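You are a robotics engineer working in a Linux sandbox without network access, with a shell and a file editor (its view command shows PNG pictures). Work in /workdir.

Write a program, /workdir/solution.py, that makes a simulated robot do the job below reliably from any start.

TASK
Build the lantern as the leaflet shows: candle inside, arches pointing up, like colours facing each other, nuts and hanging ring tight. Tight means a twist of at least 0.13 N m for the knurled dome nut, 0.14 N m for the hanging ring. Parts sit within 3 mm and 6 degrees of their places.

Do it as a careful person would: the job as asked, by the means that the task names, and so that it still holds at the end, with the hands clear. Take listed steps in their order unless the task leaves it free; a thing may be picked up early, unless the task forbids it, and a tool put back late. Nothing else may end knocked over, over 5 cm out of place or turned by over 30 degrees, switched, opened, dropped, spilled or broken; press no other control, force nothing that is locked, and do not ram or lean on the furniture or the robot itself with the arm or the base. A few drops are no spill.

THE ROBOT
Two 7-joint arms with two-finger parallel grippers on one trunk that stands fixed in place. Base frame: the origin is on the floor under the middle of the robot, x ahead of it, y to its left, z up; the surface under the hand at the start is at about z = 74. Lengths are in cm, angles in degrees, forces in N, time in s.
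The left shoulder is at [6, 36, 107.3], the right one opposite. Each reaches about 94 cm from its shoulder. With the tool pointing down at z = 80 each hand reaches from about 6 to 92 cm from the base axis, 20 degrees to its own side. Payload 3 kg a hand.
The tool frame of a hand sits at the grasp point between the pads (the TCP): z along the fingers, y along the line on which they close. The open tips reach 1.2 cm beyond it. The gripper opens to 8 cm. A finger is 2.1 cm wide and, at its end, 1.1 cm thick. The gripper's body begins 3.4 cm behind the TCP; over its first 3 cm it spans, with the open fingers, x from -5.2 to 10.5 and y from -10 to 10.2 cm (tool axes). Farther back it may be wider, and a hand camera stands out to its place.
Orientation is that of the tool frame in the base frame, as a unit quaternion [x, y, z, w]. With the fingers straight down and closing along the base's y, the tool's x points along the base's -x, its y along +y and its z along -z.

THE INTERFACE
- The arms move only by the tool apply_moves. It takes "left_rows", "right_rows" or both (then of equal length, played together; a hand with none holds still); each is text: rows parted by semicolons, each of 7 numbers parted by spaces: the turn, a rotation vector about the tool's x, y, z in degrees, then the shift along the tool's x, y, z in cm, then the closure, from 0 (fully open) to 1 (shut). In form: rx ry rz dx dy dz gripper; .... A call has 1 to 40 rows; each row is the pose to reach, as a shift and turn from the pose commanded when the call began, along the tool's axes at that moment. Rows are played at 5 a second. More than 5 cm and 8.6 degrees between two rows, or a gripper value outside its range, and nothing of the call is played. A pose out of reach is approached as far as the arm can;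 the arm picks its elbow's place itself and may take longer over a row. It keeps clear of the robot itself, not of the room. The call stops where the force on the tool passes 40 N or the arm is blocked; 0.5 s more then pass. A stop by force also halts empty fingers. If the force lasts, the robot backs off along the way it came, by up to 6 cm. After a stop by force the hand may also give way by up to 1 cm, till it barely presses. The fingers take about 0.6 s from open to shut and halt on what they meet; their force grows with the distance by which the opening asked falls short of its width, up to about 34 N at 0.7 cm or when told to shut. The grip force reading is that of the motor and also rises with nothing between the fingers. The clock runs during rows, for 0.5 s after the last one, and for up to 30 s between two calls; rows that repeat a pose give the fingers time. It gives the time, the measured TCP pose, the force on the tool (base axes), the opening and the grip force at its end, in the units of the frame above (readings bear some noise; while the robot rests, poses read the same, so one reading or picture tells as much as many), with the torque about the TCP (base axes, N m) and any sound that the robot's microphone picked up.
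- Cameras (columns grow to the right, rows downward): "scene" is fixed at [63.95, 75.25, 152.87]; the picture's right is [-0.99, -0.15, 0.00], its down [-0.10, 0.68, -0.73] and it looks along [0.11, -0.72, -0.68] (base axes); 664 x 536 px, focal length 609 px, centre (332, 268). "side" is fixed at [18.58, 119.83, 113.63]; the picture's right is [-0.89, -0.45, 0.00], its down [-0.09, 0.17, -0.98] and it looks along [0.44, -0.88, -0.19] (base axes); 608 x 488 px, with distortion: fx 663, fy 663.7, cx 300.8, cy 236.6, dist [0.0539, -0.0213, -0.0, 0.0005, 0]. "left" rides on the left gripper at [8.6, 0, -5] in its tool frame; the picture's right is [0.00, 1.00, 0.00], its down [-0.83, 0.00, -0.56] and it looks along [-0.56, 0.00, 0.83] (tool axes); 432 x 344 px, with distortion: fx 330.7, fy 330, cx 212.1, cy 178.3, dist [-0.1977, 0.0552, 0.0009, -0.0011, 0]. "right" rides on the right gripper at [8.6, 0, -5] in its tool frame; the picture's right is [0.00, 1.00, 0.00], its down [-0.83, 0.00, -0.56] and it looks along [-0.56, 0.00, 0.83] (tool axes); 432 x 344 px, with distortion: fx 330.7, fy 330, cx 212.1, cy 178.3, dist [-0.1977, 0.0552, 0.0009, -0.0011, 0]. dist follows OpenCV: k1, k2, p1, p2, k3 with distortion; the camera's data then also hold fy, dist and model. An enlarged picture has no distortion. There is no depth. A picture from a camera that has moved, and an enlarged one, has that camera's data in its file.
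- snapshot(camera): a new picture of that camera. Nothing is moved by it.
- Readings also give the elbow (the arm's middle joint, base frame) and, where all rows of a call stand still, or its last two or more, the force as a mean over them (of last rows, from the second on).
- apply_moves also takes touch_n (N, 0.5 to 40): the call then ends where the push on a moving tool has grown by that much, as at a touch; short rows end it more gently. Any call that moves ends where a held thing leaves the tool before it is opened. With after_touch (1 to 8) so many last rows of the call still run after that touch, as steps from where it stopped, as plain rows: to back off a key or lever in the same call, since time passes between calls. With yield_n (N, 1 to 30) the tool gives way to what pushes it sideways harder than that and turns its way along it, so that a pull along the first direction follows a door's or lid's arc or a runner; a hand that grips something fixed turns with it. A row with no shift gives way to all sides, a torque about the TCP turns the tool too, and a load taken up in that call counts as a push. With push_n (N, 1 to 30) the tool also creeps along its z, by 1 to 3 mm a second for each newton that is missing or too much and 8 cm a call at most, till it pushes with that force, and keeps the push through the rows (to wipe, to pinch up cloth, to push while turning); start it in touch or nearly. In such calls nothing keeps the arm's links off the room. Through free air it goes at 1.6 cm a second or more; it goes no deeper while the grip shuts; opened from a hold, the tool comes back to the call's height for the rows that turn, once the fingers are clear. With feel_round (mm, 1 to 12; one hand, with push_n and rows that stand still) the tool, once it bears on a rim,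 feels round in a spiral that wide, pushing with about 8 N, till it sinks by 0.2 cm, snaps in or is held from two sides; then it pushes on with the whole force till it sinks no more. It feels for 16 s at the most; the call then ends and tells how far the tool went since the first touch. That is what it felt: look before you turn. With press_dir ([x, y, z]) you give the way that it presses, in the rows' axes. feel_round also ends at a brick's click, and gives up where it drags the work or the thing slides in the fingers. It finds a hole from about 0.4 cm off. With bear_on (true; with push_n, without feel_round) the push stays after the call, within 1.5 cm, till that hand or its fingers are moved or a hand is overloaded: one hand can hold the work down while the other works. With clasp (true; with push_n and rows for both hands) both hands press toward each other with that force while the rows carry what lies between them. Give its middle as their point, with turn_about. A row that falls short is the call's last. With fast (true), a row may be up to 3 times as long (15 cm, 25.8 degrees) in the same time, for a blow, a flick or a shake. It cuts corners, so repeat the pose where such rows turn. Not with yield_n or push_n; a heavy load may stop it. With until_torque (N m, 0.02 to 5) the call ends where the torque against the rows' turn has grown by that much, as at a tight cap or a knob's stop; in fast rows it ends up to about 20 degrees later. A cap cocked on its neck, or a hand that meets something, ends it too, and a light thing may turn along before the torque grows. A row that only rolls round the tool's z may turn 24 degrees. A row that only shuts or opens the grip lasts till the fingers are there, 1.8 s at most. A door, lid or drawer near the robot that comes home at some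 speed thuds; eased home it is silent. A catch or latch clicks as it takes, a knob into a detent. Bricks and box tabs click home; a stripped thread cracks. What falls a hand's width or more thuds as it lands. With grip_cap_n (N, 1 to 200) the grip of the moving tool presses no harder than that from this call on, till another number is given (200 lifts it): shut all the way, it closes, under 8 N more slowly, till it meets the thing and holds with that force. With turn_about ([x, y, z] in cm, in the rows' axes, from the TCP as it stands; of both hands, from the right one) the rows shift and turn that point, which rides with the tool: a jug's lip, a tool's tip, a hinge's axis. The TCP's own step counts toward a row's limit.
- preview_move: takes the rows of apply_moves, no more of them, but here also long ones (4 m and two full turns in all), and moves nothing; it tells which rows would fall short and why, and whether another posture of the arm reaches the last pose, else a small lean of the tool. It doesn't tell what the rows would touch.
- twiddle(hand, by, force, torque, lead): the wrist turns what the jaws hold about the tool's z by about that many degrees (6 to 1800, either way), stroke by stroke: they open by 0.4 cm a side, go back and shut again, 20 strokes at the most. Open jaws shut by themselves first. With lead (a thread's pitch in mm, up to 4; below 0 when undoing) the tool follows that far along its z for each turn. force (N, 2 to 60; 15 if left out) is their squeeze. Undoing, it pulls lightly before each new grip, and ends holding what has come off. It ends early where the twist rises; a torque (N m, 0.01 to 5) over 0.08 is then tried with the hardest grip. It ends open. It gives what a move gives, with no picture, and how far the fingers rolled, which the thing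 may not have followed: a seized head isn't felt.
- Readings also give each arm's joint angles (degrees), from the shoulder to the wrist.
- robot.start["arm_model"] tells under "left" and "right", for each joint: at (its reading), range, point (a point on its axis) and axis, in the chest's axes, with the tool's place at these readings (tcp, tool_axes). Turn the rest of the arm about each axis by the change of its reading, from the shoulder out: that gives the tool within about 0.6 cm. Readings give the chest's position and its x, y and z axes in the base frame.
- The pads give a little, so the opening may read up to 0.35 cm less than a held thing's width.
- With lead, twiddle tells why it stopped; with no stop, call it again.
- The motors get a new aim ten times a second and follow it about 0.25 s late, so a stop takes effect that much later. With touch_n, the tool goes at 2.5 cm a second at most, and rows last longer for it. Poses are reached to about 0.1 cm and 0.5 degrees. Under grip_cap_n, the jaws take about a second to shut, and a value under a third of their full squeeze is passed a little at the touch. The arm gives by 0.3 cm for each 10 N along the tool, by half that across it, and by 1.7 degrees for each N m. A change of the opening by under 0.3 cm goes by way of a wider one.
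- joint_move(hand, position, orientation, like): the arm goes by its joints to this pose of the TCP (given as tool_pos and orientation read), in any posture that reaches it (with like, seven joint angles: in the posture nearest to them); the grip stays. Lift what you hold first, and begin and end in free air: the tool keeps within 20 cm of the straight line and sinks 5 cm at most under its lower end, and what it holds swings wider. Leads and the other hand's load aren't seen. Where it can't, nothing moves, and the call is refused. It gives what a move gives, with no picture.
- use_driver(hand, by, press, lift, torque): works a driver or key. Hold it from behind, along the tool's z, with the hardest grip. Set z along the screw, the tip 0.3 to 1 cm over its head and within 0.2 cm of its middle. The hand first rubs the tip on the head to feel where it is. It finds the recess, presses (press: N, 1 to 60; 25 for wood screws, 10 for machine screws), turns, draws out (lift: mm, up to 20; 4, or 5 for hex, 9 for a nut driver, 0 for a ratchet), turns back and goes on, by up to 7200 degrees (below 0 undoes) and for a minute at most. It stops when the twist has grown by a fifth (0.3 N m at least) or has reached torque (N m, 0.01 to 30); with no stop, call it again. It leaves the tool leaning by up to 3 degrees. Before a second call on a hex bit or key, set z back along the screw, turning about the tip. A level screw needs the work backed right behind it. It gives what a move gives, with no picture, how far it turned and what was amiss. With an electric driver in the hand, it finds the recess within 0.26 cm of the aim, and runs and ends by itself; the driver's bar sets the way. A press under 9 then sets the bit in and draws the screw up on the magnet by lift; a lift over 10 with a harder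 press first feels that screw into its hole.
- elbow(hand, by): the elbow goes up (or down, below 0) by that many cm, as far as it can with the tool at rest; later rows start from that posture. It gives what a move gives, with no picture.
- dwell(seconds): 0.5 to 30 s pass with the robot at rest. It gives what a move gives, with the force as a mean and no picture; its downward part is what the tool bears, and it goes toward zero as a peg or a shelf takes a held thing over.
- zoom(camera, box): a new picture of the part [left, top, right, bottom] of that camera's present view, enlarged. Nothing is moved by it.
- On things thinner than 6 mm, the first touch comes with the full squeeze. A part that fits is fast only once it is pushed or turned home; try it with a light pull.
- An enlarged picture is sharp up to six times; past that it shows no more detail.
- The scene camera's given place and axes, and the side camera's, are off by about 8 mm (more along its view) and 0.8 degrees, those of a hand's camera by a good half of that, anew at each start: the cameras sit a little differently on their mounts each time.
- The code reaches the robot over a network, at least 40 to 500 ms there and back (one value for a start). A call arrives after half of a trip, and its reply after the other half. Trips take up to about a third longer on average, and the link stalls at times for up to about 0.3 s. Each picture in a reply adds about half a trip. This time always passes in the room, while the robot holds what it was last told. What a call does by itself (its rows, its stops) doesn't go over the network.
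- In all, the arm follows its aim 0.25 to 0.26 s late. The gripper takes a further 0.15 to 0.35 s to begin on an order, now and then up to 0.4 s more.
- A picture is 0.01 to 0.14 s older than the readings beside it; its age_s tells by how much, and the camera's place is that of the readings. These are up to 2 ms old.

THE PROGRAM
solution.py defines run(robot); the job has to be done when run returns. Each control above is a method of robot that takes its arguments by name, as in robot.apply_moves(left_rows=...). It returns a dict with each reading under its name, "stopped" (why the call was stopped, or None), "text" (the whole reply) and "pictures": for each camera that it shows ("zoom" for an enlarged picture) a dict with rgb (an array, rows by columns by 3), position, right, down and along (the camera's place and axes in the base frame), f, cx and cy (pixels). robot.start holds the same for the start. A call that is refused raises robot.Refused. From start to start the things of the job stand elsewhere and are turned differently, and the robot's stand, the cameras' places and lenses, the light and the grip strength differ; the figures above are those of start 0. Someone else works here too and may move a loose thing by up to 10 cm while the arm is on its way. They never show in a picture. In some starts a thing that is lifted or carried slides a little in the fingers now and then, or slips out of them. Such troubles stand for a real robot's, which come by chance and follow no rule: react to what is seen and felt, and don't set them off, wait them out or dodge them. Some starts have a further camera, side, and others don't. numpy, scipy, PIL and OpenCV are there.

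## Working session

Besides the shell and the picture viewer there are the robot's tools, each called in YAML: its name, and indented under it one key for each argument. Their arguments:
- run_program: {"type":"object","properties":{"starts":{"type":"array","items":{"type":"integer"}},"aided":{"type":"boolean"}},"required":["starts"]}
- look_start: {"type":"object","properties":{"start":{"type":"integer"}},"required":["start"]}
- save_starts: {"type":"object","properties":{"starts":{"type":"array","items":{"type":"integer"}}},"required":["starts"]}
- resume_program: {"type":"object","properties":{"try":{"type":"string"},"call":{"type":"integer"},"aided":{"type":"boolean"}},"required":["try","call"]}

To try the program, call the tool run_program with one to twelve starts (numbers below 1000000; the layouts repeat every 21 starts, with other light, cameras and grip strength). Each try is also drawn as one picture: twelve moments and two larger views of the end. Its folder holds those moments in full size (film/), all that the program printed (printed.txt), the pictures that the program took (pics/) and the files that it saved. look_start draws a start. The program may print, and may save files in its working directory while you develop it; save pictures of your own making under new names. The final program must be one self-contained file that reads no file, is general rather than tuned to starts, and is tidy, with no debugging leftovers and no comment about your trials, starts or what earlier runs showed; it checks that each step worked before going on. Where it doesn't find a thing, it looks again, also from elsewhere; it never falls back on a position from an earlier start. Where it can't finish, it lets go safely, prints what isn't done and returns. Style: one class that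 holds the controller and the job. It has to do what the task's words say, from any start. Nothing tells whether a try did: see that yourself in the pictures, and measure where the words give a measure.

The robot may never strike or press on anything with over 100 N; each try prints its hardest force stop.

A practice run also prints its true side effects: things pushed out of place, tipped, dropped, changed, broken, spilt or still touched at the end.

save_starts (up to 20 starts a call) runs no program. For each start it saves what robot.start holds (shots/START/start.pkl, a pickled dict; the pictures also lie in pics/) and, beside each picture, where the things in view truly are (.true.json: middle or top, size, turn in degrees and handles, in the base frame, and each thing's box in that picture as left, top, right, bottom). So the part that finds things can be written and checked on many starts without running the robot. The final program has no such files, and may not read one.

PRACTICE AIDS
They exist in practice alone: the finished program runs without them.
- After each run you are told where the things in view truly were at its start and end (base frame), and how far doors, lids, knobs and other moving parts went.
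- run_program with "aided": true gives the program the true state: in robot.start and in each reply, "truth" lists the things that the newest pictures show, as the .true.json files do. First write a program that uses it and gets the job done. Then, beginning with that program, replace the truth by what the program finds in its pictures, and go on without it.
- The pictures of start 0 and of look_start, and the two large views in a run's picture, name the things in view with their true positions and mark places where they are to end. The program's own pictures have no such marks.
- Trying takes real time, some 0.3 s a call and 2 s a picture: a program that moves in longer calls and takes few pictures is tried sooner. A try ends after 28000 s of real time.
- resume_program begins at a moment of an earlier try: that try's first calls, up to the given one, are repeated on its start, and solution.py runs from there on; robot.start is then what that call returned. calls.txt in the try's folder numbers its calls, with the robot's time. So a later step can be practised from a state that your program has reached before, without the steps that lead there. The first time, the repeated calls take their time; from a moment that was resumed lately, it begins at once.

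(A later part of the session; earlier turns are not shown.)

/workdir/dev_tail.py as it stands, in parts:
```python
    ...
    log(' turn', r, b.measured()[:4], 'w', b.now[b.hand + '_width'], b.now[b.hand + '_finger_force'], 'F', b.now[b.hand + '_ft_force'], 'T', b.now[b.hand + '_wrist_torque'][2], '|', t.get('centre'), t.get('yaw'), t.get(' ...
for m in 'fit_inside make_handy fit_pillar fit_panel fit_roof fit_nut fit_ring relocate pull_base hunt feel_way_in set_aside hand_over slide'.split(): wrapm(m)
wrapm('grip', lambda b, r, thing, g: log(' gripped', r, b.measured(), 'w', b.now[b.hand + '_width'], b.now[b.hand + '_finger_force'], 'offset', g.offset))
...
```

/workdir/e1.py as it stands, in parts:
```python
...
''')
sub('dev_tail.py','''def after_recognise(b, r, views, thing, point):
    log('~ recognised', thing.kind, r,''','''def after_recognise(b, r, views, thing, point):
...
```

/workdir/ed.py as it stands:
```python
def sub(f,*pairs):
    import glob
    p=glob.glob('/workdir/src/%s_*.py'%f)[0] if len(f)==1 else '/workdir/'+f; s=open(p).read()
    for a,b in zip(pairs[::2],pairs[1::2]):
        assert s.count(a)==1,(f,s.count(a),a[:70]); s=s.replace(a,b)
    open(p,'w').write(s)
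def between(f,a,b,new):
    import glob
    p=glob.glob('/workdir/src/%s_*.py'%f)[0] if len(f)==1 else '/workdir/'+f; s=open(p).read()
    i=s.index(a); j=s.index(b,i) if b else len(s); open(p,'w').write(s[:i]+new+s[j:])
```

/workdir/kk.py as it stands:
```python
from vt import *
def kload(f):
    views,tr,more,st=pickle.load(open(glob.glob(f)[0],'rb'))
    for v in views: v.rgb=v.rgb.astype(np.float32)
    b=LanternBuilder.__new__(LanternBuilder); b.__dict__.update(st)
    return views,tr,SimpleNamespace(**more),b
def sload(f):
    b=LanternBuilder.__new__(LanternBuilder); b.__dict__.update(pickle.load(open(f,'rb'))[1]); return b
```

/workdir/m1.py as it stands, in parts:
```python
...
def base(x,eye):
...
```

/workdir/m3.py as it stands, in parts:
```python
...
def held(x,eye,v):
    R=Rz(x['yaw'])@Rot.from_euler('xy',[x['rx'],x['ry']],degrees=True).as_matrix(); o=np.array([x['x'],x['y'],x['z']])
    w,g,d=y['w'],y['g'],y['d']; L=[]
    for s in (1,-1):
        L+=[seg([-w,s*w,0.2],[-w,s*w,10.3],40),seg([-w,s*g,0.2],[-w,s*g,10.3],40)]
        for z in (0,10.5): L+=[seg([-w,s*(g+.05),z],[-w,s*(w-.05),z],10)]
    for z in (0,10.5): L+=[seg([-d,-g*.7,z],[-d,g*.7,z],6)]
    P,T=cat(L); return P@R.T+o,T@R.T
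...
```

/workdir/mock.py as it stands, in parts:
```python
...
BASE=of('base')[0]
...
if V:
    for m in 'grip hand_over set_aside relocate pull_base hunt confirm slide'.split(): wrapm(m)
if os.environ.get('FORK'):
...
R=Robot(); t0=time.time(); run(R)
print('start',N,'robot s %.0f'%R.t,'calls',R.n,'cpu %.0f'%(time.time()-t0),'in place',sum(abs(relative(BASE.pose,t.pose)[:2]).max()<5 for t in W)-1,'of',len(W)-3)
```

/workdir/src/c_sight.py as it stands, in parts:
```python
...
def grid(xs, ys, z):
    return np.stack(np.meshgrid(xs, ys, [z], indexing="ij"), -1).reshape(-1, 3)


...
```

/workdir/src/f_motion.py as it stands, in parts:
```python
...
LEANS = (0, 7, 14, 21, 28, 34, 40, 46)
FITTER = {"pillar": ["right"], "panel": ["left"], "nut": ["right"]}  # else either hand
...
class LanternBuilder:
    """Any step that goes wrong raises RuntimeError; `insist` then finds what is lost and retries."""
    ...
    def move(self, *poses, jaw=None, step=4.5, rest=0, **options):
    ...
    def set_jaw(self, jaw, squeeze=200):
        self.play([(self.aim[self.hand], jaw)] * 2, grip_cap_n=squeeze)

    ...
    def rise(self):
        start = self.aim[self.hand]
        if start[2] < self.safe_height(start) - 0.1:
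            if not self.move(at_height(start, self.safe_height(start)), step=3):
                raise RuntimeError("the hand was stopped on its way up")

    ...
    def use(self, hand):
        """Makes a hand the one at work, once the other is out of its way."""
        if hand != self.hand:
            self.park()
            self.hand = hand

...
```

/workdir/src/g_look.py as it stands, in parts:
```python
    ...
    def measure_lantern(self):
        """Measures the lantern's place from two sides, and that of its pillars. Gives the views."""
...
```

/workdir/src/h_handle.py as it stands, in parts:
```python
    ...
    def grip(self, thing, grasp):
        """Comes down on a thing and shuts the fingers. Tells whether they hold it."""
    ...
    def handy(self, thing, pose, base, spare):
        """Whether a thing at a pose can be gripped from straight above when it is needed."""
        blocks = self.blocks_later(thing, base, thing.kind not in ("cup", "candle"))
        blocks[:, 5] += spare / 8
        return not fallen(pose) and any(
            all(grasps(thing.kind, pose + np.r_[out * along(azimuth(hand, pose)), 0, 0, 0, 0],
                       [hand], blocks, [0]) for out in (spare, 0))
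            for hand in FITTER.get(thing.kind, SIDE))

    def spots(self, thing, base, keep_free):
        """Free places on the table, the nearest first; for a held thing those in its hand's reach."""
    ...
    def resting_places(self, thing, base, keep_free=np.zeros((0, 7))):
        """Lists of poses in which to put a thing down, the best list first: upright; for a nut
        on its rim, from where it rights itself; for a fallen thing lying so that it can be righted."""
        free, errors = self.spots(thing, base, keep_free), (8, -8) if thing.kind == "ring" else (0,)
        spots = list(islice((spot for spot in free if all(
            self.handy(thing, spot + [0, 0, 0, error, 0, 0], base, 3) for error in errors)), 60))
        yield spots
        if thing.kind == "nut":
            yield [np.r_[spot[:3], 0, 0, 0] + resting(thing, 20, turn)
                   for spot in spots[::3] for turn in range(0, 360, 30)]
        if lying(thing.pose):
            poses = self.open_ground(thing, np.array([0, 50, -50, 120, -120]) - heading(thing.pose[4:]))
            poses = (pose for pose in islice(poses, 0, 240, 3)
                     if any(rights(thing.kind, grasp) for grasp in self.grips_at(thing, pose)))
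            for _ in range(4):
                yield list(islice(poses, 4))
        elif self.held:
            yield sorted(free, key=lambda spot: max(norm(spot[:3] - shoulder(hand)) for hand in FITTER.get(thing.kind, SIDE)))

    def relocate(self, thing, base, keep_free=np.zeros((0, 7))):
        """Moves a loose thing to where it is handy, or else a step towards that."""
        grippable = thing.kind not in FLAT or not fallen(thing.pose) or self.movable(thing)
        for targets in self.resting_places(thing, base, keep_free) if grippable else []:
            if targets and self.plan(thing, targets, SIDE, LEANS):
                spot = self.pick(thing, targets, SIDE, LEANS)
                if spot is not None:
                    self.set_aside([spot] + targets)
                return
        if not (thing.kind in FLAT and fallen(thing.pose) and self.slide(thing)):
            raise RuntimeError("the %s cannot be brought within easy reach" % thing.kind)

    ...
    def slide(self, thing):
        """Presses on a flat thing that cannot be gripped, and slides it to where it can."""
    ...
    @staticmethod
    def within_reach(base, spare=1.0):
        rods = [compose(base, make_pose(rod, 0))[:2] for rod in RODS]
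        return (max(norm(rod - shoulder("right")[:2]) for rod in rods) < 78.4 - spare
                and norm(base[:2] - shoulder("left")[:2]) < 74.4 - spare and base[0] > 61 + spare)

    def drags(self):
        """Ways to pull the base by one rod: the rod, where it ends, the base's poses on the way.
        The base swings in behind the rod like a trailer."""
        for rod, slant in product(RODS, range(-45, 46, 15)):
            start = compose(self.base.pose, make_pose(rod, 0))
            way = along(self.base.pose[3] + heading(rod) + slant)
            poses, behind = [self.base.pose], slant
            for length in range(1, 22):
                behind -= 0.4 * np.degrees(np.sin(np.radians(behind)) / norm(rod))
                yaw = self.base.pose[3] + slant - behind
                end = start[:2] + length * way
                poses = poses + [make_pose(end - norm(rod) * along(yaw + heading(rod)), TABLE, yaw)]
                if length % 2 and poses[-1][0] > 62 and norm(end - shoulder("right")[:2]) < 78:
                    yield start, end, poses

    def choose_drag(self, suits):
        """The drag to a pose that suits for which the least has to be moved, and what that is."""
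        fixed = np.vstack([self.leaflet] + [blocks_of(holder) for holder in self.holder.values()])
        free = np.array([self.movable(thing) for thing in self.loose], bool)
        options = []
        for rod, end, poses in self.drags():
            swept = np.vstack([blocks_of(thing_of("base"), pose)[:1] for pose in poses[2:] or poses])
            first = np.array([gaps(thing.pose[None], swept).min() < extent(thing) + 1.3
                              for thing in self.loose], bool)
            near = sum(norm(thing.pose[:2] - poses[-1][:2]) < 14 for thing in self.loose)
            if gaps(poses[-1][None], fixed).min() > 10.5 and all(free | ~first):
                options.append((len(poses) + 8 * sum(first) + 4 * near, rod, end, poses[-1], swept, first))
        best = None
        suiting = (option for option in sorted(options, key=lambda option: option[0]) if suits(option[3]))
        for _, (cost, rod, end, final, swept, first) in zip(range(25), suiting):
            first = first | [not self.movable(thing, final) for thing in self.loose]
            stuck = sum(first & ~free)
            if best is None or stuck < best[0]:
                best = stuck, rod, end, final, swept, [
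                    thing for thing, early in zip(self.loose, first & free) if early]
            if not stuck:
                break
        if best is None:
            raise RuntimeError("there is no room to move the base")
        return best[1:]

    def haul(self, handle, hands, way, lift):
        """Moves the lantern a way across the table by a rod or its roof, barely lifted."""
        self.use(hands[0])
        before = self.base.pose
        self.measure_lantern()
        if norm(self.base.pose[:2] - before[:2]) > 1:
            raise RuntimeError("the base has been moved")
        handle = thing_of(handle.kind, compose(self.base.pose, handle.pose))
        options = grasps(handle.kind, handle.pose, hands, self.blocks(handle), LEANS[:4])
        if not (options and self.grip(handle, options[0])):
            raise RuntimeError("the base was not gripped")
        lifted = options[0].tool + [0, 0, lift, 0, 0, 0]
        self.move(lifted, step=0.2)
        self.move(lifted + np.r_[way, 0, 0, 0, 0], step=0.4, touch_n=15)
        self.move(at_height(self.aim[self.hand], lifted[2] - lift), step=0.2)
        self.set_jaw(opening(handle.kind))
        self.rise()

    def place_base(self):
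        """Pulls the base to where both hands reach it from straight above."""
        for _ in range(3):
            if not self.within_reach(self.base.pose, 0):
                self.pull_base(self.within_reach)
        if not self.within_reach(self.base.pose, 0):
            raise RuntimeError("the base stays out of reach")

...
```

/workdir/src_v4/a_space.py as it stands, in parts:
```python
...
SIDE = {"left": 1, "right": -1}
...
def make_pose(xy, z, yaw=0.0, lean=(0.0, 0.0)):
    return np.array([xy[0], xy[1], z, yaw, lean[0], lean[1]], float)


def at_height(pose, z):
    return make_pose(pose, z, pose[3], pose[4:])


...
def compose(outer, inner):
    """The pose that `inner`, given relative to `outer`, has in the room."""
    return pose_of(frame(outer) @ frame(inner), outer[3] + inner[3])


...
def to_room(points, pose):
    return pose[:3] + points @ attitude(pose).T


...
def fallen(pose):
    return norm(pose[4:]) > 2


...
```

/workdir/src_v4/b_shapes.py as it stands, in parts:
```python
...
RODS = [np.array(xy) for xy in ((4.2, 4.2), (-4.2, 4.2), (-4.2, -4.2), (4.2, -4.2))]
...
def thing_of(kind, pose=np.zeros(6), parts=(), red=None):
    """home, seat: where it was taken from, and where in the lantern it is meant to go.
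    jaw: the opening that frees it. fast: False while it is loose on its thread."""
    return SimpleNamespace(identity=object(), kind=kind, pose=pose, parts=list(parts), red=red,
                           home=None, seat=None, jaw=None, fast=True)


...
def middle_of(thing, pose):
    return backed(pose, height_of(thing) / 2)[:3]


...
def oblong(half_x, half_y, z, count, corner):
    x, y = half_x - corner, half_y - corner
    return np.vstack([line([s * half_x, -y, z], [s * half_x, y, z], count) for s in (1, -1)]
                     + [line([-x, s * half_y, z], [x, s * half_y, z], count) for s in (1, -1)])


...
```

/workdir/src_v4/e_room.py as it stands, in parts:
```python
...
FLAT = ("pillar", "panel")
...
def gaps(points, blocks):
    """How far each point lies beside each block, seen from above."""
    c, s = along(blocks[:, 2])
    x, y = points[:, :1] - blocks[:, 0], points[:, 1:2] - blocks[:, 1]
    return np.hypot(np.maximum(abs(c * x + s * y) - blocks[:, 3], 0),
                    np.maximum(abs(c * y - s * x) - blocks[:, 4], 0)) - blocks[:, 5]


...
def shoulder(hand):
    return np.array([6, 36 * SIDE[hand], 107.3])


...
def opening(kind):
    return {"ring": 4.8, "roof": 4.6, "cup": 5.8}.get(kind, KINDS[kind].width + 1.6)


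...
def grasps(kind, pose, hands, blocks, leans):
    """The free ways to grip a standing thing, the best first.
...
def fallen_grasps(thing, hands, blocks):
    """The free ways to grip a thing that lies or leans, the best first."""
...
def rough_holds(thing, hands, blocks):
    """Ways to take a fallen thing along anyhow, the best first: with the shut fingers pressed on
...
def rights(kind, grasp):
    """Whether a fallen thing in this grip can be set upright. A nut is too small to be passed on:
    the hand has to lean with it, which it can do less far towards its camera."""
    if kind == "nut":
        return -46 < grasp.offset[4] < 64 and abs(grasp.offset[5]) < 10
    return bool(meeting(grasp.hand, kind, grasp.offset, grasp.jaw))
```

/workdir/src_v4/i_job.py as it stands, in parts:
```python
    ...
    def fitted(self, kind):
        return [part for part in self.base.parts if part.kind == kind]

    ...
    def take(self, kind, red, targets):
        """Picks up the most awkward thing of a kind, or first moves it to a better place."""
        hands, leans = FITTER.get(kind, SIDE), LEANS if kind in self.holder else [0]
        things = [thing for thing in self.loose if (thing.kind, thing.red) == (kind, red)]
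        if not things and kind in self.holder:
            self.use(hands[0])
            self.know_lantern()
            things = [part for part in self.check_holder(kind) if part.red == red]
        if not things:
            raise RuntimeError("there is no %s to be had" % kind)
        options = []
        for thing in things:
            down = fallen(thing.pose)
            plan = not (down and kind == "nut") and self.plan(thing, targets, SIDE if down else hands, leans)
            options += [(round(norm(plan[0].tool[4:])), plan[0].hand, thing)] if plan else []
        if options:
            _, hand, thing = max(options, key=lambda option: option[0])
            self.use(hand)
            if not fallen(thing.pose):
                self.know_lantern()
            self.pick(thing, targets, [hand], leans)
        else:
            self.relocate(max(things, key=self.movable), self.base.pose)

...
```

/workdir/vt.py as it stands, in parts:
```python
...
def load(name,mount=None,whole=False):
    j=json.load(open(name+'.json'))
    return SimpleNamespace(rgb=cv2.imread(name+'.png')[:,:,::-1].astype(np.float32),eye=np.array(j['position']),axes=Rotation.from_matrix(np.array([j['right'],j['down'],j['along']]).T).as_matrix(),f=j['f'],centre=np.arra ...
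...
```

```bash
cd /workdir && cp -r src src_v5pre && cat > e30.py <<'EOF'
from ed import *
between('h','    def haul(self','    def place_base(self)','''    def haul(self, handle, way, lift, final):
        """Takes the lantern a way across the table by a rod or by its roof, barely lifted."""
        self.use("right")
        before = self.base.pose
        self.measure_lantern()
        if norm(self.base.pose[:2] - before[:2]) > 1:
            raise RuntimeError("the base has been moved")
        handle = thing_of(handle.kind, compose(self.base.pose, handle.pose))
        options = grasps(handle.kind, handle.pose, ["right"], self.blocks(handle), LEANS[:4])
        if not (options and self.grip(handle, options[0])):
            raise RuntimeError("the base was not gripped")
        lifted = options[0].tool + [0, 0, lift, 0, 0, 0]
        self.move(lifted, step=0.2)
        self.move(lifted + np.r_[way, 0, 0, 0, 0], step=0.4, touch_n=15)
        self.move(at_height(self.aim[self.hand], lifted[2] - lift), step=0.2)
        self.set_jaw(opening(handle.kind))
        self.base.pose = final
        self.rise()
        self.measure_lantern()

    def pull_base(self, suits):
        rod, way, final, swept, early = self.choose_drag(suits)
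        for thing in early:
            before = thing.pose
            self.relocate(thing, final, swept)
            if norm(thing.pose[:2] - before[:2]) < 1:
                raise RuntimeError("the %s is still in the way" % thing.kind)
        self.haul(thing_of("rod", make_pose(rod, 0)), way, 0.2, final)

    def shift_lantern(self):
        """Once nuts hold its roof, takes the lantern away from what has fallen close to it.
        Tells whether there was a better place for it."""
        pose, blocks = self.base.pose, self.blocks(self.base)
        edge = to_room(oblong(5.76, 5.76, 0, 24, 0)[:, 0], pose)
        least = np.minimum(gaps(edge, blocks).min(0) - 0.05, 1.2)

        def crowding(way):
            return sum(max(0, 16 - norm((middle_of(thing, thing.pose) - pose[:3] - way)[:2])) for thing in self.loose)

        ways = grid(np.arange(-12, 13.0), np.arange(-24, 25.0), 0) if len(self.fitted("nut")) > 1 else []
        for way in sorted(ways, key=lambda way: crowding(way) + norm(way) / 10):
            final = pose + np.r_[way, 0, 0, 0]
            if crowding(way) < crowding(0) - 1.5 and self.within_reach(final, 1, ["right"]) and all(
                    (gaps(edge + shift, blocks) > least).all() for shift in np.linspace(0, way, 40)):
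                self.haul(self.fitted("roof")[0], way[:2], 0.5, final)
                return True
        return False

''')
sub('h','''    def within_reach(base, spare=1.0):
        rods = [compose(base, make_pose(rod, 0))[:2] for rod in RODS]
        return (max(norm(rod - shoulder("right")[:2]) for rod in rods) < 78.4 - spare
                and norm(base[:2] - shoulder("left")[:2]) < 74.4 - spare and base[0] > 61 + spare)
''','''    def within_reach(base, spare=1.0, hands=SIDE):
        """Whether the right hand gets above all rods, and the hands above the middle."""
        rods = [compose(base, make_pose(rod, 0))[:2] for rod in RODS]
        return (max(norm(rod - shoulder("right")[:2]) for rod in rods) < 78.4 - spare and base[0] > 61 + spare
                and all(norm(base[:2] - shoulder(hand)[:2]) < 74.4 - spare for hand in hands))

    def fitters(self, kind, base):
        """The hands that can bring a kind of thing to its seat."""
        return FITTER.get(kind, SIDE if self.within_reach(base, -1) else ["right"])
''',
'''"""Ways to pull the base by one rod: the rod, where it ends, the base's poses on the way.''','''"""Ways to pull the base by one rod: the rod, its way, and the base's poses on that way.''',
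'yield start, end, poses','yield rod, length * way, poses',
'for rod, end, poses in self.drags():','for rod, way, poses in self.drags():',
'4 * near, rod, end, poses[-1]','4 * near, rod, way, poses[-1]',
'(cost, rod, end, final, swept, first)','(cost, rod, way, final, swept, first)',
'best = stuck, rod, end, final','best = stuck, rod, way, final',
'''            for hand in FITTER.get(thing.kind, SIDE))

''','''            for hand in self.fitters(thing.kind, base))

''',
'''            yield sorted(free, key=lambda spot: max(norm(spot[:3] - shoulder(hand)) for hand in FITTER.get(thing.kind, SIDE)))
''','''            hands = self.fitters(thing.kind, base)
            yield sorted(free, key=lambda spot: max(norm(spot[:3] - shoulder(hand)) for hand in hands))
''',
'''        if not (thing.kind in FLAT and fallen(thing.pose) and self.slide(thing)):
''','''        if not (self.slide(thing) if thing.kind in FLAT and fallen(thing.pose) else self.shift_lantern()):
''')
sub('i','hands, leans = FITTER.get(kind, SIDE), LEANS','hands, leans = self.fitters(kind, self.base.pose), LEANS')
sub('dev_tail.py','set_aside hand_over slide','set_aside hand_over slide shift_lantern haul')
sub('mock.py','hunt confirm slide','hunt confirm slide haul')
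EOF
python3 e30.py; sed -n 52,84p mock.py; cat src/c_sight.py src/d_find.py
```

```text
            old=s.pose[h]; p=s.pose[h]=pose_of(m,old[3]); jaw=8*(1-r[6]); s.t+=max(.2,norm(p[:3]-old[:3])/2.5*bool(touch_n)); t=s.held[h]
            if norm(wrist(h,p))>72.2 or roll_room(h,p)<0: print('   REACH',h,p,norm(wrist(h,p)),roll_room(h,p))
            if jaw>0 and t:
                s.held[h]=None; s.t+=.6
                if t is not BASE and t not in s.held.values() and not getattr(t,'on',0):
                    if norm(t.pose[4:])<25:
                        if t.kind in('nut','ring') and s.floor(t)>80: t.on=1; t.turned=0
                        t.pose=make_pose(t.pose,s.floor(t),t.pose[3])
                        if t.kind=='panel' and s.floor(t)==TABLE: s.drop(t)
                t=None
            if jaw==0 and s.w[h]>0 and not t and (h,'shut') not in s.off:
                c=[(abs(to_own(to_room(hull(o.kind) if o.kind!='roof' else np.array([[0,0,3.9]]),o.pose),p))/[1.3,s.w[h]/2+.1,1.6]).max(1).min() for o in W]; s.t+=.6
                if min(c)<1:
                    t=s.held[h]=W[int(np.argmin(c))]; s.off[h]=relative(p,t.pose); s.w[h]=KINDS[t.kind].width if norm(s.off[h][4:])<1 and t is not BASE else max(.3,s.w[h]-1.7 if s.w[h]<8 else 7.3)
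                    if t.kind in('ring','roof'): s.w[h]=KINDS[t.kind].width
                    s.slip=t.kind not in('base','roof') and not getattr(t,'on',0) and (rng.random()<P and s.drops<4 or s.force and not s.drops); s.path=0; s.when=rng.uniform(3,32)
            if not t: s.w[h]=jaw
            if t is BASE:
                rod=min((to_room(np.r_[x,0],t.pose) for x in RODS),key=lambda q:norm(q[:2]-old[:2])); step=p[:2]-old[:2]
                yaw=t.pose[3]+wrap(heading(rod[:2]+step-t.pose[:2])-heading(rod[:2]-t.pose[:2])); new=make_pose(rod[:2]+step-norm(RODS[0])*along(heading(rod[:2]+step-t.pose[:2])),TABLE,yaw)
                for o in W:
                    if o is not t and abs(relative(t.pose,o.pose)[:2]).max()<5.7: o.pose=compose(new,relative(t.pose,o.pose))
                t.pose=new
            elif t and getattr(t,'on',0):
                t.turned+=old[3]-p[3]; full=1500; t.pose[3]+=p[3]-old[3]; t.pose[2]=s.floor(t)+.47*max(0,1-t.turned/full)
                if until_torque and t.turned>full+10: return s.reply('torque','torque grew')
            elif t:
                t.pose=compose(p,s.off[h]); gap=s.low(t)-s.floor(t)
                if gap<-.03 and p[2]<old[2]-.01 and touch_n: p[2]-=gap; t.pose[2]-=gap; return s.reply('touch')
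                s.path+=norm(p[:3]-old[:3])
                if s.slip and 2<gap and s.path>s.when and s.held[OTHER[h]] is None: s.drop(t); s.held[h]=None; s.w[h]=0; return s.reply('left','left the tool')
            if not t and jaw==0 and (touch_n or 'push_n' in kw):
                for o in W:
# ---------------------------------------------------------------- finding things in pictures
# A view holds a picture and its camera. A mount is the error of a hand camera's given place:
# a shift and a turn in its own axes, and a change of height.

def camera_of(view, mount=None):
    mount = view.mount if mount is None else mount
    eye = view.eye + view.axes @ mount[:3] + view.up * mount[6]
    return eye, view.axes @ cv2.Rodrigues(np.radians(mount[3:6]))[0]


def project(view, points, mount=None):
    eye, axes = camera_of(view, mount)
    local = (points - eye) @ axes
    return local[..., :2] / np.maximum(local[..., 2:], 1.0) * view.f + view.centre


def in_picture(view, pixels):
    return ((pixels > 3) & (pixels < np.array(view.rgb.shape[1::-1]) - 4)).all(-1)


def sample(image, pixels):
    pixels = pixels.astype(np.float32)
    return cv2.remap(image, pixels[..., 0], pixels[..., 1], cv2.INTER_LINEAR,
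                     borderMode=cv2.BORDER_REPLICATE)


def pixels_per_cm(view, point):
    return view.f / norm(point[:3] - view.eye)


def seen_outline(view, thing, pose):
    """The edges of a thing at a pose that neither it nor the view's other things hide."""
    eye = camera_of(view)[0]
    edges = outline(thing, to_own(eye, pose), view.whole)
    for other in view.others:
        points = to_own(to_room(edges[:, 0], pose), other.pose)
        edges = edges[unhidden(points, to_own(eye, other.pose), solids(other))]
    return edges


def grid(xs, ys, z):
    return np.stack(np.meshgrid(xs, ys, [z], indexing="ij"), -1).reshape(-1, 3)


def edge_field(view, blur):
    """Per pixel the gradient's direction, doubled and at most 1 long, and a 1 for being there."""
    if blur not in view.fields:
        smooth = cv2.GaussianBlur(view.rgb, (0, 0), blur)
        gradient = cv2.Sobel(smooth, -1, 1, 0) + 1j * cv2.Sobel(smooth, -1, 0, 1)
        field = (gradient ** 2).sum(2) / ((abs(gradient) ** 2).sum(2) + (110 / (blur + 1)) ** 2)
        view.fields[blur] = np.dstack([field.real, field.imag, np.ones(field.shape)]).astype("f4")
    return view.fields[blur]


def scan(views, thing, places, poses, step, stride=1):
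    """How well the pictures' edges suit a thing in each of the poses from each of the places."""
    middle = places.mean(0)
    total, count = np.zeros((2, len(poses), len(places)), "f4")
    for view in views:
        field = edge_field(view, max(0.5, round(1.2 * step * pixels_per_cm(view, middle)) / 2))
        eye, axes = camera_of(view)
        shifts = ((places - middle) @ axes).astype("f4").T[:, :, None]
        for k, pose in enumerate(poses + np.r_[middle, 0, 0, 0]):
            edges = outline(thing, to_own(eye, pose), view.whole)[::stride]
            points, tangents = placed(edges, pose).transpose(1, 0, 2)
            way = np.diff(project(view, np.stack([points, points + 0.01 * tangents])), axis=0)[0] @ [1, 1j]
            across = -way / (way.conj() + 1e-12)
            x, y, z = shifts + ((points - eye) @ axes).astype("f4").T[:, None]
            scale, (cx, cy) = float(view.f) / np.maximum(z, 1), view.centre.astype("f4")
            values = cv2.remap(field, x * scale + cx, y * scale + cy, cv2.INTER_LINEAR)
            total[k] += values[..., 0] @ across.real + values[..., 1] @ across.imag
            count[k] += values[..., 2].sum(1)
    return total / np.maximum(count, 0.7 * len(points) * max(1, len(views) - 1))


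def upright(yaws):
    return np.array([make_pose((0, 0), 0, yaw) for yaw in yaws])


def trace(view, edges, reach, mount=None):
    """Looks across each edge for the picture's own: where it is, its normal, whether found."""
    pixels = project(view, edges[:, 0], mount)
    way = project(view, edges[:, 0] + 0.01 * edges[:, 1], mount) - pixels
    way /= norm(way, axis=1, keepdims=True) + 1e-12
    normal = way[:, ::-1] * [-1, 1]
    steps = np.arange(-reach - 2, reach + 2.01, 0.5)
    across = pixels[:, None] + steps[:, None] * normal[:, None]
    profile = np.mean([sample(view.rgb, across + k * way[:, None]) for k in range(-2, 3)], 0)
    slope = norm(gaussian_filter1d(profile, 1.4, axis=1, order=1), axis=2)
    peaks = (slope >= np.roll(slope, 1, 1)) & (slope >= np.roll(slope, -1, 1)) & (abs(steps) <= reach)
    weight = slope * peaks * np.exp(-0.5 * (steps / reach) ** 2)
    best = np.clip(weight.argmax(1), 1, len(steps) - 2)
    before, top, after = (slope[np.arange(len(best)), best + k] for k in (-1, 0, 1))
    shift = steps[best] + 0.25 * (before - after) / np.minimum(before - 2 * top + after, -1e-6)
    found = (weight.max(1) > 1.2) & in_picture(view, pixels)
    return pixels + shift[:, None] * normal, normal, found


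def fit(views, thing, guess, spread, reach=0.25, landmarks=()):
    """Moves the outline onto the pictures' edges. `spread` is how far each value of the pose may
    be off. With landmarks, pairs of a view and known edges, the camera's mount is fitted too.
    Gives the pose, the share of the outline that was found, and the mount."""
    spread = np.r_[spread, np.array([0.3, 0.3, 1.0, 0.4, 0.4, 0.4, 0.15]) * bool(landmarks)]
    free = spread > 0
    prior = np.r_[guess, views[0].mount]
    state = prior.copy()
    pose, mount = state[:6], state[6:] if landmarks else None

    def misfit(values):
        state[free] = prior[free] + values * spread[free]
        return np.concatenate([
            ((project(view, to_room(edges[:, 0], place), mount) - pixels) * normal).sum(1)[found]
            for (view, edges, place), (pixels, normal, found) in zip(outlines, traces)])

    def softened(values):
        errors = misfit(values) / softness
        return np.r_[softness * np.sign(errors) * np.sqrt(np.log1p(errors ** 2)), 2 * values]

    values = np.zeros(free.sum())
    for share in (1.0, 0.7, 0.45, 0.3, 0.2, 0.1):
        outlines = [(view, seen_outline(view, thing, pose), pose) for view in views]
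        outlines = [entry for entry in outlines if len(entry[1])]
        if not outlines:
            return pose, 0.0, mount
        outlines += [(view, edges, np.zeros(6)) for view, edges in landmarks]
        scale = max(pixels_per_cm(view, middle_of(thing, pose)) for view in views)
        pixels = max(2.0, round(share * reach * scale), round(8 * share) * bool(landmarks))
        traces = [trace(view, placed(edges, place), pixels, mount) for view, edges, place in outlines]
        softness = max(pixels / 6, 0.35)
        values = least_squares(softened, values, ftol=1e-4, max_nfev=20).x
        errors = misfit(values)
    shown = sum(in_picture(view, project(view, to_room(edges[:, 0], place))).sum()
                for view, edges, place in outlines)
    least = 0.4 * sum(len(outline(thing, to_own(view.eye, pose), view.whole)) for view in views)
    return pose, (abs(errors) < max(1.0, 0.03 * scale)).sum() / max(shown, least), mount


def search(views, thing, pose, radius, turn):
    """Looks for a thing round a pose. Gives the pose found and the share of its outline seen."""
    for step in (0.3, 0.08):
        steps = np.arange(-radius, radius + step, step)
        places = pose[:3] + grid(steps, steps, 0)
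        pitch = min(turn, 45 * step / extent(thing))
        yaws = pose[3] + (np.arange(-turn, turn + pitch, pitch) if turn else np.zeros(1))
        scores = scan(views, thing, places, upright(yaws), step)
        yaw, place = np.unravel_index(scores.argmax(), scores.shape)
        pose = make_pose(places[place], pose[2], yaws[yaw])
        radius, turn = 0.4, min(turn, 1.5 * pitch)
    return fit(views, thing, pose, [1, 1, 0.3 * (len(views) == 2), 10 * bool(turn), 0, 0], 0.2)[:2]


def refine(views, thing, guess, reach):
    """As `fit`, for a thing that may have fallen over."""
    turn = 10 * bool(KINDS[thing.kind].period)
    if fallen(guess):
        guess, seen, _ = fit(views, thing, guess, [1, 1, 0.5, turn, 10, 10], reach)
        if fallen(guess):
            return guess, seen
    return fit(views, thing, make_pose(guess, guess[2], guess[3]), [1, 1, 0.2, turn, 0, 0], reach)[:2]


def weigh(views, thing, guess, reach):
    """As `refine`, with a score that clutter earns less easily: edges must run the right way."""
    pose, seen = refine(views, thing, guess, reach)
    return pose, (seen + scan(views, thing, pose[None, :3], pose[None] * [0, 0, 0, 1, 1, 1], 0.06).item()) / 2


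def likely_poses(views, thing, places, poses, step, count):
    """Poses, unlike each other, in which a thing at one of the places would suit the pictures."""
    patches = np.unique((places - places.min(0)) // 22, axis=0, return_inverse=True)[1].ravel()
    options, ends, chosen = [], [], []
    for patch in set(patches):
        part = places[patches == patch]
        scores = scan(views, thing, part, poses, step, 1 + 3 * (len(poses) > 200))
        options += zip(scores.max(1), poses + np.c_[part[scores.argmax(1)], 0 * poses[:, 3:]])
    marks = np.array([[0, 0, 0], [0, 0, height_of(thing)], [extent(thing), 0, 0]])
    for _, pose in sorted(options, key=lambda option: -option[0]):
        own = to_room(marks[:2 + bool(KINDS[thing.kind].period)], pose)
        if all(norm(own - other) > 5 * step for other in ends):
            ends.append(own)
            chosen.append(pose)
        if len(chosen) == count:
            break
    return chosen


def against_table(view):
    """How much warmer and how much brighter than the table each pixel is."""
    pixels = project(view, grid(np.arange(58, 90), np.arange(-45, 45), TABLE))
    table = np.median(sample(view.rgb, pixels[None, in_picture(view, pixels)])[0], 0)
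    ratio = np.log((cv2.GaussianBlur(view.rgb, (0, 0), 0.7) + 8) / (table + 8))
    return ratio[..., 0] - ratio[..., 2], ratio.mean(2)


def leaflet_blocks(views):
    """The leaflet's sloping stand as a flight of blocks, from the large pale patch at the back."""
    places = grid(np.arange(80, 106, 0.5), np.arange(-60, 70, 3.0), TABLE)
    covered = np.zeros(len(places), bool)
    for view in views:
        pale = (against_table(view)[1] > 0.45) & (view.rgb.min(2) > 0.65 * view.rgb.max(2))
        mask = np.zeros(pale.shape, np.uint8)
        for patch in cv2.findContours(pale.astype(np.uint8), cv2.RETR_EXTERNAL,
                                      cv2.CHAIN_APPROX_SIMPLE)[0]:
            if patch[:, 0, 1].min() == 0 and cv2.contourArea(patch) > 100:
                cv2.fillConvexPoly(mask, cv2.convexHull(patch), 1)
        pixels = project(view, places)
        covered |= (sample(mask, pixels[None])[0] > 0) & in_picture(view, pixels)
    rows = [[places[covered & (places[:, 1] == y), 0].min() + back + 10, y, 0, 10.3, 1.7, 0,
             TABLE + 1.5 * back + 4] for y in set(places[covered, 1]) for back in range(0, 18, 3)]
    return np.array(rows).reshape(-1, 7)


def unexplained(view, blocks):
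    """The pixels that show neither the bare table nor one of the blocks."""
    warmth, brightness = against_table(view)
    mask = ((warmth > 0.3) | (brightness > 0.55)).astype(np.uint8)
    mask = cv2.morphologyEx(mask, cv2.MORPH_CLOSE, np.ones((3, 3), np.uint8))
    for x, y, yaw, half_x, half_y, rounding, top in blocks:
        ways = along(np.arange(22.5, 360, 45)).T
        border = np.sign(ways) * [half_x, half_y] + ways * (rounding + 0.4)
        corners = np.vstack([np.c_[border, np.full(8, z)] for z in (TABLE, top)])
        pixels = project(view, to_room(corners, make_pose((x, y), 0, yaw)))
        cv2.fillConvexPoly(mask, cv2.convexHull(np.rint(pixels).astype(np.int32)), 0)
    return mask


def occupied(views, places, heights):
    """Over which places something other than the table shows in all views, at one of the heights."""
    points = places + np.array([[[0, 0, height]] for height in heights])
    covered, shown = np.ones(points.shape[:2], bool), 0
    for view in views:
        warmth, brightness = against_table(view)
        mask = (warmth > 0.2) | (brightness > 0.5) | (brightness < -0.35)
        mask = cv2.dilate(mask.astype(np.uint8), np.ones((7, 7)))
        pixels = project(view, points)
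        inside = in_picture(view, pixels)
        covered[inside] &= mask[tuple(pixels[inside, ::-1].astype(int).T)] > 0
        shown = shown + inside
    return (covered & (shown > 1)).any(0)


def find(views, thing, count, taken):
    """The likeliest poses of such a thing on the table, outside the blocks in `taken`."""
    shape = KINDS[thing.kind]
    radius, height = shape.core
    step = 0.4 if radius >= 2 else 0.2
    places = grid(np.arange(55, 98, step), np.arange(-55, 60, step), TABLE)
    covered, alone = np.zeros((2, len(places)))
    for view in views:
        mask, scale = unexplained(view, taken), pixels_per_cm(view, np.append(view.eye[:2], TABLE))
        span = np.arange(-int(scale * extent(thing)) - 12, int(scale * extent(thing)) + 13) / scale
        round_it = (abs(np.hypot(span, span[:, None]) - extent(thing) - 0.9) < 0.5).astype("f4")
        crowded = cv2.filter2D(mask.astype("f4"), -1, round_it / round_it.sum())
        pixels = project(view, places + [0, 0, height])
        inside = in_picture(view, pixels)
        at = tuple(pixels[inside, ::-1].astype(int).T)
        hit = cv2.distanceTransform(mask, cv2.DIST_L2, 5)[at] > radius * scale
        covered[inside] += hit
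        alone[inside] += hit * (1 - crowded[at])
    alone = (alone / np.maximum(covered, 1))[covered > 0]
    places = places[covered > 0]
    yaws = np.arange(0, shape.period or 1, min(15, 30 / extent(thing)))
    patches = np.unique(places[:, :2] // 20, axis=0, return_inverse=True)[1].ravel()
    scores, best_yaws = np.zeros((2, len(places)))
    for patch in set(patches):
        part = patches == patch
        table = scan(views, thing, places[part], upright(yaws), step)
        scores[part], best_yaws[part] = table.max(0), yaws[table.argmax(0)]
    scores *= alone ** (3 if thing.kind == "nut" else 0.7)  # the ring's foot looks like a nut
    results = []
    while len(results) < count and scores.max(initial=0) > 0.2:
        best = scores.argmax()
        results.append(make_pose(places[best], TABLE, best_yaws[best]))
        scores[norm(places - places[best], axis=1) < extent(thing) + 1.2] = 0
    return results
```

```bash
cd /workdir && cat > e31.py <<'EOF'
from ed import *
sub('mock.py',"                    s.slip=t.kind not in","""                    s.carry=t.kind=='roof' and any(getattr(o,'on',0) for o in W)
                    if s.carry: t=s.held[h]=BASE
                    s.slip=t.kind not in""",
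"""                for o in W:
                    if o is not t and abs(relative""","""                if s.carry: new=t.pose+np.r_[step,0,0,0,0]
                for o in W:
                    if o is not t and abs(relative""")
EOF
python3 e31.py; export OMP_NUM_THREADS=1
cat > t30.py <<'EOF'
from kk import *
np.set_printoptions(precision=2,suppress=True,linewidth=170)
b=sload(glob.glob('runs/029_start18*/state17.pkl')[0])
print(b.base.pose,[(t.kind,t.pose) for t in b.loose],len(b.fitted('nut')))
LanternBuilder.haul=lambda self,h,way,lift,final: print('haul',h.kind,h.pose,way,final,len(grasps('roof',compose(self.base.pose,h.pose),['right'],self.blocks(thing_of('roof',compose(self.base.pose,h.pose))),[0])))
import time; t=time.time(); print(b.shift_lantern(),time.time()-t)
EOF
python3 t30.py
(for n in 0 2 4 6 8 10 12 14 16 18 20; do python3 mock.py $n 2>&1 | tail -2; done > v/m_a.txt &  for n in 1 3 5 7 9 11 13 15 17 19; do python3 mock.py $n 2>&1 | tail -2; done > v/m_b.txt; wait); cat v/m_a.txt v/m_b.txt | grep -v "is built"
```

```text
[68.28 -0.95 74.    2.68  0.    0.  ] [('ring', array([75.06, 33.95, 74.  , 19.72,  0.  ,  0.  ])), ('nut', array([63.4 , -9.29, 74.02, 90.  ,  0.  ,  0.  ]))] 3
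haul roof [ 0.    0.02 12.1  -0.02 -0.   -0.  ] [-6.  8.] [62.28  7.05 74.    2.68  0.    0.  ] 6
True 0.2777993679046631
start 0 robot s 1818 calls 698 cpu 59 in place 16 of 16
start 2 robot s 1614 calls 627 cpu 22 in place 16 of 16
start 4 robot s 1660 calls 640 cpu 23 in place 16 of 16
start 6 robot s 1748 calls 671 cpu 29 in place 16 of 16
start 8 robot s 1712 calls 659 cpu 27 in place 16 of 16
start 10 robot s 1649 calls 640 cpu 21 in place 16 of 16
start 12 robot s 1733 calls 669 cpu 40 in place 16 of 16
start 14 robot s 1750 calls 673 cpu 39 in place 16 of 16
start 16 robot s 1755 calls 674 cpu 30 in place 16 of 16
start 18 robot s 1703 calls 657 cpu 25 in place 16 of 16
start 20 robot s 1659 calls 640 cpu 20 in place 16 of 16
start 1 robot s 1712 calls 659 cpu 28 in place 16 of 16
start 3 robot s 1706 calls 658 cpu 27 in place 16 of 16
start 5 robot s 1738 calls 670 cpu 37 in place 16 of 16
start 7 robot s 1648 calls 642 cpu 17 in place 16 of 16
start 9 robot s 1584 calls 615 cpu 16 in place 16 of 16
start 11 robot s 1655 calls 641 cpu 20 in place 16 of 16
start 13 robot s 1613 calls 628 cpu 18 in place 16 of 16
start 15 robot s 1910 calls 730 cpu 67 in place 16 of 16
start 17 robot s 1739 calls 668 cpu 33 in place 16 of 16
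start 19 robot s 1735 calls 668 cpu 37 in place 16 of 16
```

```bash
cd /workdir && export OMP_NUM_THREADS=1 && cat > e32.py <<'EOF'
from ed import *
sub('h','base[0] > 61 + spare','base[0] > 62.4 + spare')
sub('mock.py',"len(W)-3)","len(W)-3,BASE.pose[[0,1,3]])")
EOF
python3 e32.py
(for n in 0 2 4 6 8 10 12 14 16 18 20; do python3 mock.py $n 2>&1 | tail -4; done > v/m_a.txt &  for n in 1 3 5 7 9 11 13 15 17 19; do python3 mock.py $n 2>&1 | tail -4; done > v/m_b.txt; wait); cat v/m_a.txt v/m_b.txt | grep -v "is built"
```

```text
start 0 robot s 1849 calls 714 cpu 60 in place 16 of 16 [64.16 -7.09 13.24]
start 2 robot s 1614 calls 627 cpu 22 in place 16 of 16 [ 67.51   2.25 101.65]
start 4 robot s 1660 calls 640 cpu 28 in place 16 of 16 [69.41 -2.33 -9.19]
start 6 robot s 1748 calls 671 cpu 28 in place 16 of 16 [67.61  1.3  22.95]
start 8 robot s 1712 calls 659 cpu 25 in place 16 of 16 [66.58 -0.53 57.48]
start 10 robot s 1649 calls 640 cpu 18 in place 16 of 16 [ 69.16  -0.25 101.3 ]
start 12 robot s 1733 calls 669 cpu 38 in place 16 of 16 [63.78 -1.54 59.47]
start 14 robot s 1759 calls 673 cpu 33 in place 16 of 16 [65.75  1.75 13.87]
start 16 robot s 1755 calls 674 cpu 31 in place 16 of 16 [68.24 -1.15 52.42]
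start 18 robot s 1703 calls 657 cpu 24 in place 16 of 16 [69.23  0.88 34.14]
start 20 robot s 1659 calls 640 cpu 21 in place 16 of 16 [66.21 -0.02 70.84]
start 1 robot s 1669 calls 644 cpu 26 in place 16 of 16 [66.72  4.27 38.27]
start 3 robot s 1706 calls 658 cpu 30 in place 16 of 16 [ 67.94  -1.26 -30.  ]
start 5 robot s 1738 calls 670 cpu 36 in place 16 of 16 [ 64.45  -4.25 -22.42]
start 7 robot s 1648 calls 642 cpu 19 in place 16 of 16 [68.28  1.38 43.66]
start 9 robot s 1584 calls 615 cpu 15 in place 16 of 16 [66.42  1.68 35.  ]
start 11 robot s 1655 calls 641 cpu 19 in place 16 of 16 [66.75  2.1  91.21]
start 13 robot s 1613 calls 628 cpu 17 in place 16 of 16 [66.3   2.57 19.39]
start 15 robot s 1910 calls 730 cpu 62 in place 16 of 16 [62.61 -8.71 24.12]
start 17 robot s 1739 calls 668 cpu 28 in place 16 of 16 [ 65.17   5.2  103.97]
start 19 robot s 1735 calls 668 cpu 33 in place 16 of 16 [66.05 -6.24 -5.82]
```

```bash
cd /workdir && export OMP_NUM_THREADS=1 && rm -f v/f_*.pkl; (timeout 560 bash -c 'for n in 0 2 4 6 8 10; do FORK=2 STEPS=14,17,18 python3 mock.py $n 2>&1 | grep RES; done' > v/k_a.txt &  timeout 560 bash -c 'for n in 1 3 5 7 9 11; do FORK=2 STEPS=14,17,18 python3 mock.py $n 2>&1 | grep RES; done' > v/k_b.txt; wait); cat v/k_a.txt v/k_b.txt | awk '{print $4}' | sort | uniq -c; cat v/k_a.txt v/k_b.txt | grep -E "FAIL|REACH"; cat v/k_a.txt v/k_b.txt | sed 's/.*gap/gap/' | sort -k2 -n | head -30
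```

```text
      3 FAIL
     69 ok
RES 8 18.1 FAIL ring [ 89.32  15.85  75.31 291.91 -96.49 -38.8 ] gap 22.9 drops 1 t 54 cpu 32  Trouble: the ring cannot be brought within easy reach.
RES 5 17.0 FAIL nut [ 78.81 -10.92  74.86 308.24 -69.12 -54.47] gap 10.5 drops 1 t 42 cpu 77  Trouble: the nut cannot be brought within easy reach.
RES 9 17.0 FAIL nut [ 78.9   -1.12  74.86 240.04 -76.24  43.95] gap 5.7 drops 1 t 69 cpu 88  Trouble: the nut cannot be brought within easy reach.
gap 1.2 drops 1 t 349 cpu 26  
gap 2.1 drops 1 t 230 cpu 1  
gap 2.4 drops 1 t 227 cpu 1  
gap 2.7 drops 1 t 227 cpu 1  
gap 3.4 drops 1 t 229 cpu 1  
gap 3.7 drops 1 t 284 cpu 5  
gap 3.7 drops 1 t 350 cpu 26  
gap 4.0 drops 1 t 225 cpu 1  
gap 4.1 drops 1 t 226 cpu 1  
gap 4.5 drops 1 t 227 cpu 1  
gap 5.2 drops 1 t 225 cpu 1  
gap 5.3 drops 1 t 226 cpu 1  
gap 5.3 drops 1 t 327 cpu 13  
gap 5.4 drops 1 t 228 cpu 1  
gap 5.7 drops 1 t 69 cpu 88  Trouble: the nut cannot be brought within easy reach.
gap 5.9 drops 1 t 319 cpu 12  
gap 6.4 drops 1 t 320 cpu 15  
gap 6.8 drops 1 t 227 cpu 1  
gap 6.9 drops 1 t 279 cpu 5  
gap 7.4 drops 1 t 228 cpu 1  
gap 7.4 drops 1 t 276 cpu 4  
gap 7.5 drops 1 t 226 cpu 1  
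gap 7.5 drops 1 t 238 cpu 1  
gap 8.1 drops 1 t 227 cpu 1  
gap 8.2 drops 1 t 270 cpu 4  
gap 8.4 drops 1 t 279 cpu 4  
gap 8.8 drops 1 t 226 cpu 1  
gap 8.8 drops 1 t 229 cpu 2  
gap 8.8 drops 1 t 332 cpu 18  
gap 8.9 drops 1 t 225 cpu 1  
```

```bash
cd /workdir && export OMP_NUM_THREADS=1 && cat > t31.py <<'EOF'
from kk import *
np.set_printoptions(precision=2,suppress=True,linewidth=170)
for f in sorted(glob.glob('v/f_*.pkl')):
    st,txt=pickle.load(open(f,'rb')); b=LanternBuilder.__new__(LanternBuilder); b.__dict__.update(st)
    print(f,b.base.pose,[(t.kind,t.pose) for t in b.loose]); print(txt[:400])
    t=[t for t in b.loose if fallen(t.pose)][0]
    for name,bl in (('all',b.blocks(t)),('none',b.leaflet)):
        g=fallen_grasps(t,SIDE,bl); r=rough_holds(t,SIDE,bl); print(name,len(g),len(r),sum(rights(t.kind,x) for x in g[:20]),g[0].tool if g else '',r[0].tool if r else '')
EOF
python3 t31.py
```

```text
v/f_5_17.0.pkl [ 64.45  -4.25  74.   -22.42   0.     0.  ] [('ring', array([77.  , 10.  , 74.  , 48.63,  0.  ,  0.  ])), ('nut', array([ 78.81, -10.92,  74.86, 308.24, -69.12, -54.47]))]
   DROP nut [ 78.81 -10.92  74.86 308.24 -69.12 -54.47]
Trouble: the nut slipped out of the fingers.
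Trouble: the nut cannot be brought within easy reach.
Trouble: the nut cannot be brought within easy reach.
Trouble: the nut cannot be brought within easy reach.
Trouble: the nut cannot be brought within easy reach.
Trouble: the nut cannot be brought within easy reach.
Trouble: the nut cannot be br
all 0 0 0  
none 9 70 0 [ 79.79 -10.14  75.29  38.24   1.57   1.24] [ 79.48 -10.24  75.25  64.25   0.     0.  ]
v/f_8_18.1.pkl [66.58 -0.53 74.   57.48  0.    0.  ] [('ring', array([ 89.32,  15.85,  75.31, 291.91, -96.49, -38.8 ]))]
   DROP ring [ 89.32  15.85  75.31 291.91 -96.49 -38.8 ]
Trouble: the ring slipped out of the fingers.
Trouble: the ring cannot be brought within easy reach.
Trouble: the ring cannot be brought within easy reach.
Trouble: the ring cannot be brought within easy reach.
Trouble: the ring cannot be brought within easy reach.
Trouble: the ring cannot be brought within easy reach.
Trouble: the ring cann
all 0 0 0  
none 1 2 1 [  89.73   16.02   75.64 -158.09   42.68   17.16] [  91.39   16.75   75.64 -177.74   41.97    1.65]
v/f_9_17.0.pkl [64.42  2.68 74.   35.    0.    0.  ] [('ring', array([63. , 24. , 74. ,  8.7,  0. ,  0. ])), ('nut', array([ 78.9 ,  -1.12,  74.86, 240.04, -76.24,  43.95]))]
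   DROP nut [ 78.9   -1.12  74.86 240.04 -76.24  43.95]
Trouble: the nut slipped out of the fingers.
Trouble: the nut cannot be brought within easy reach.
Trouble: the nut cannot be brought within easy reach.
Trouble: the nut cannot be brought within easy reach.
Trouble: the nut cannot be brought within easy reach.
Trouble: the nut cannot be brought within easy reach.
Trouble: the nut cannot be br
all 0 0 0  
none 10 60 0 [79.73 -1.6  75.58 60.3   9.19 12.02] [79.67 -1.51 75.47 39.99 10.73  9.  ]
```

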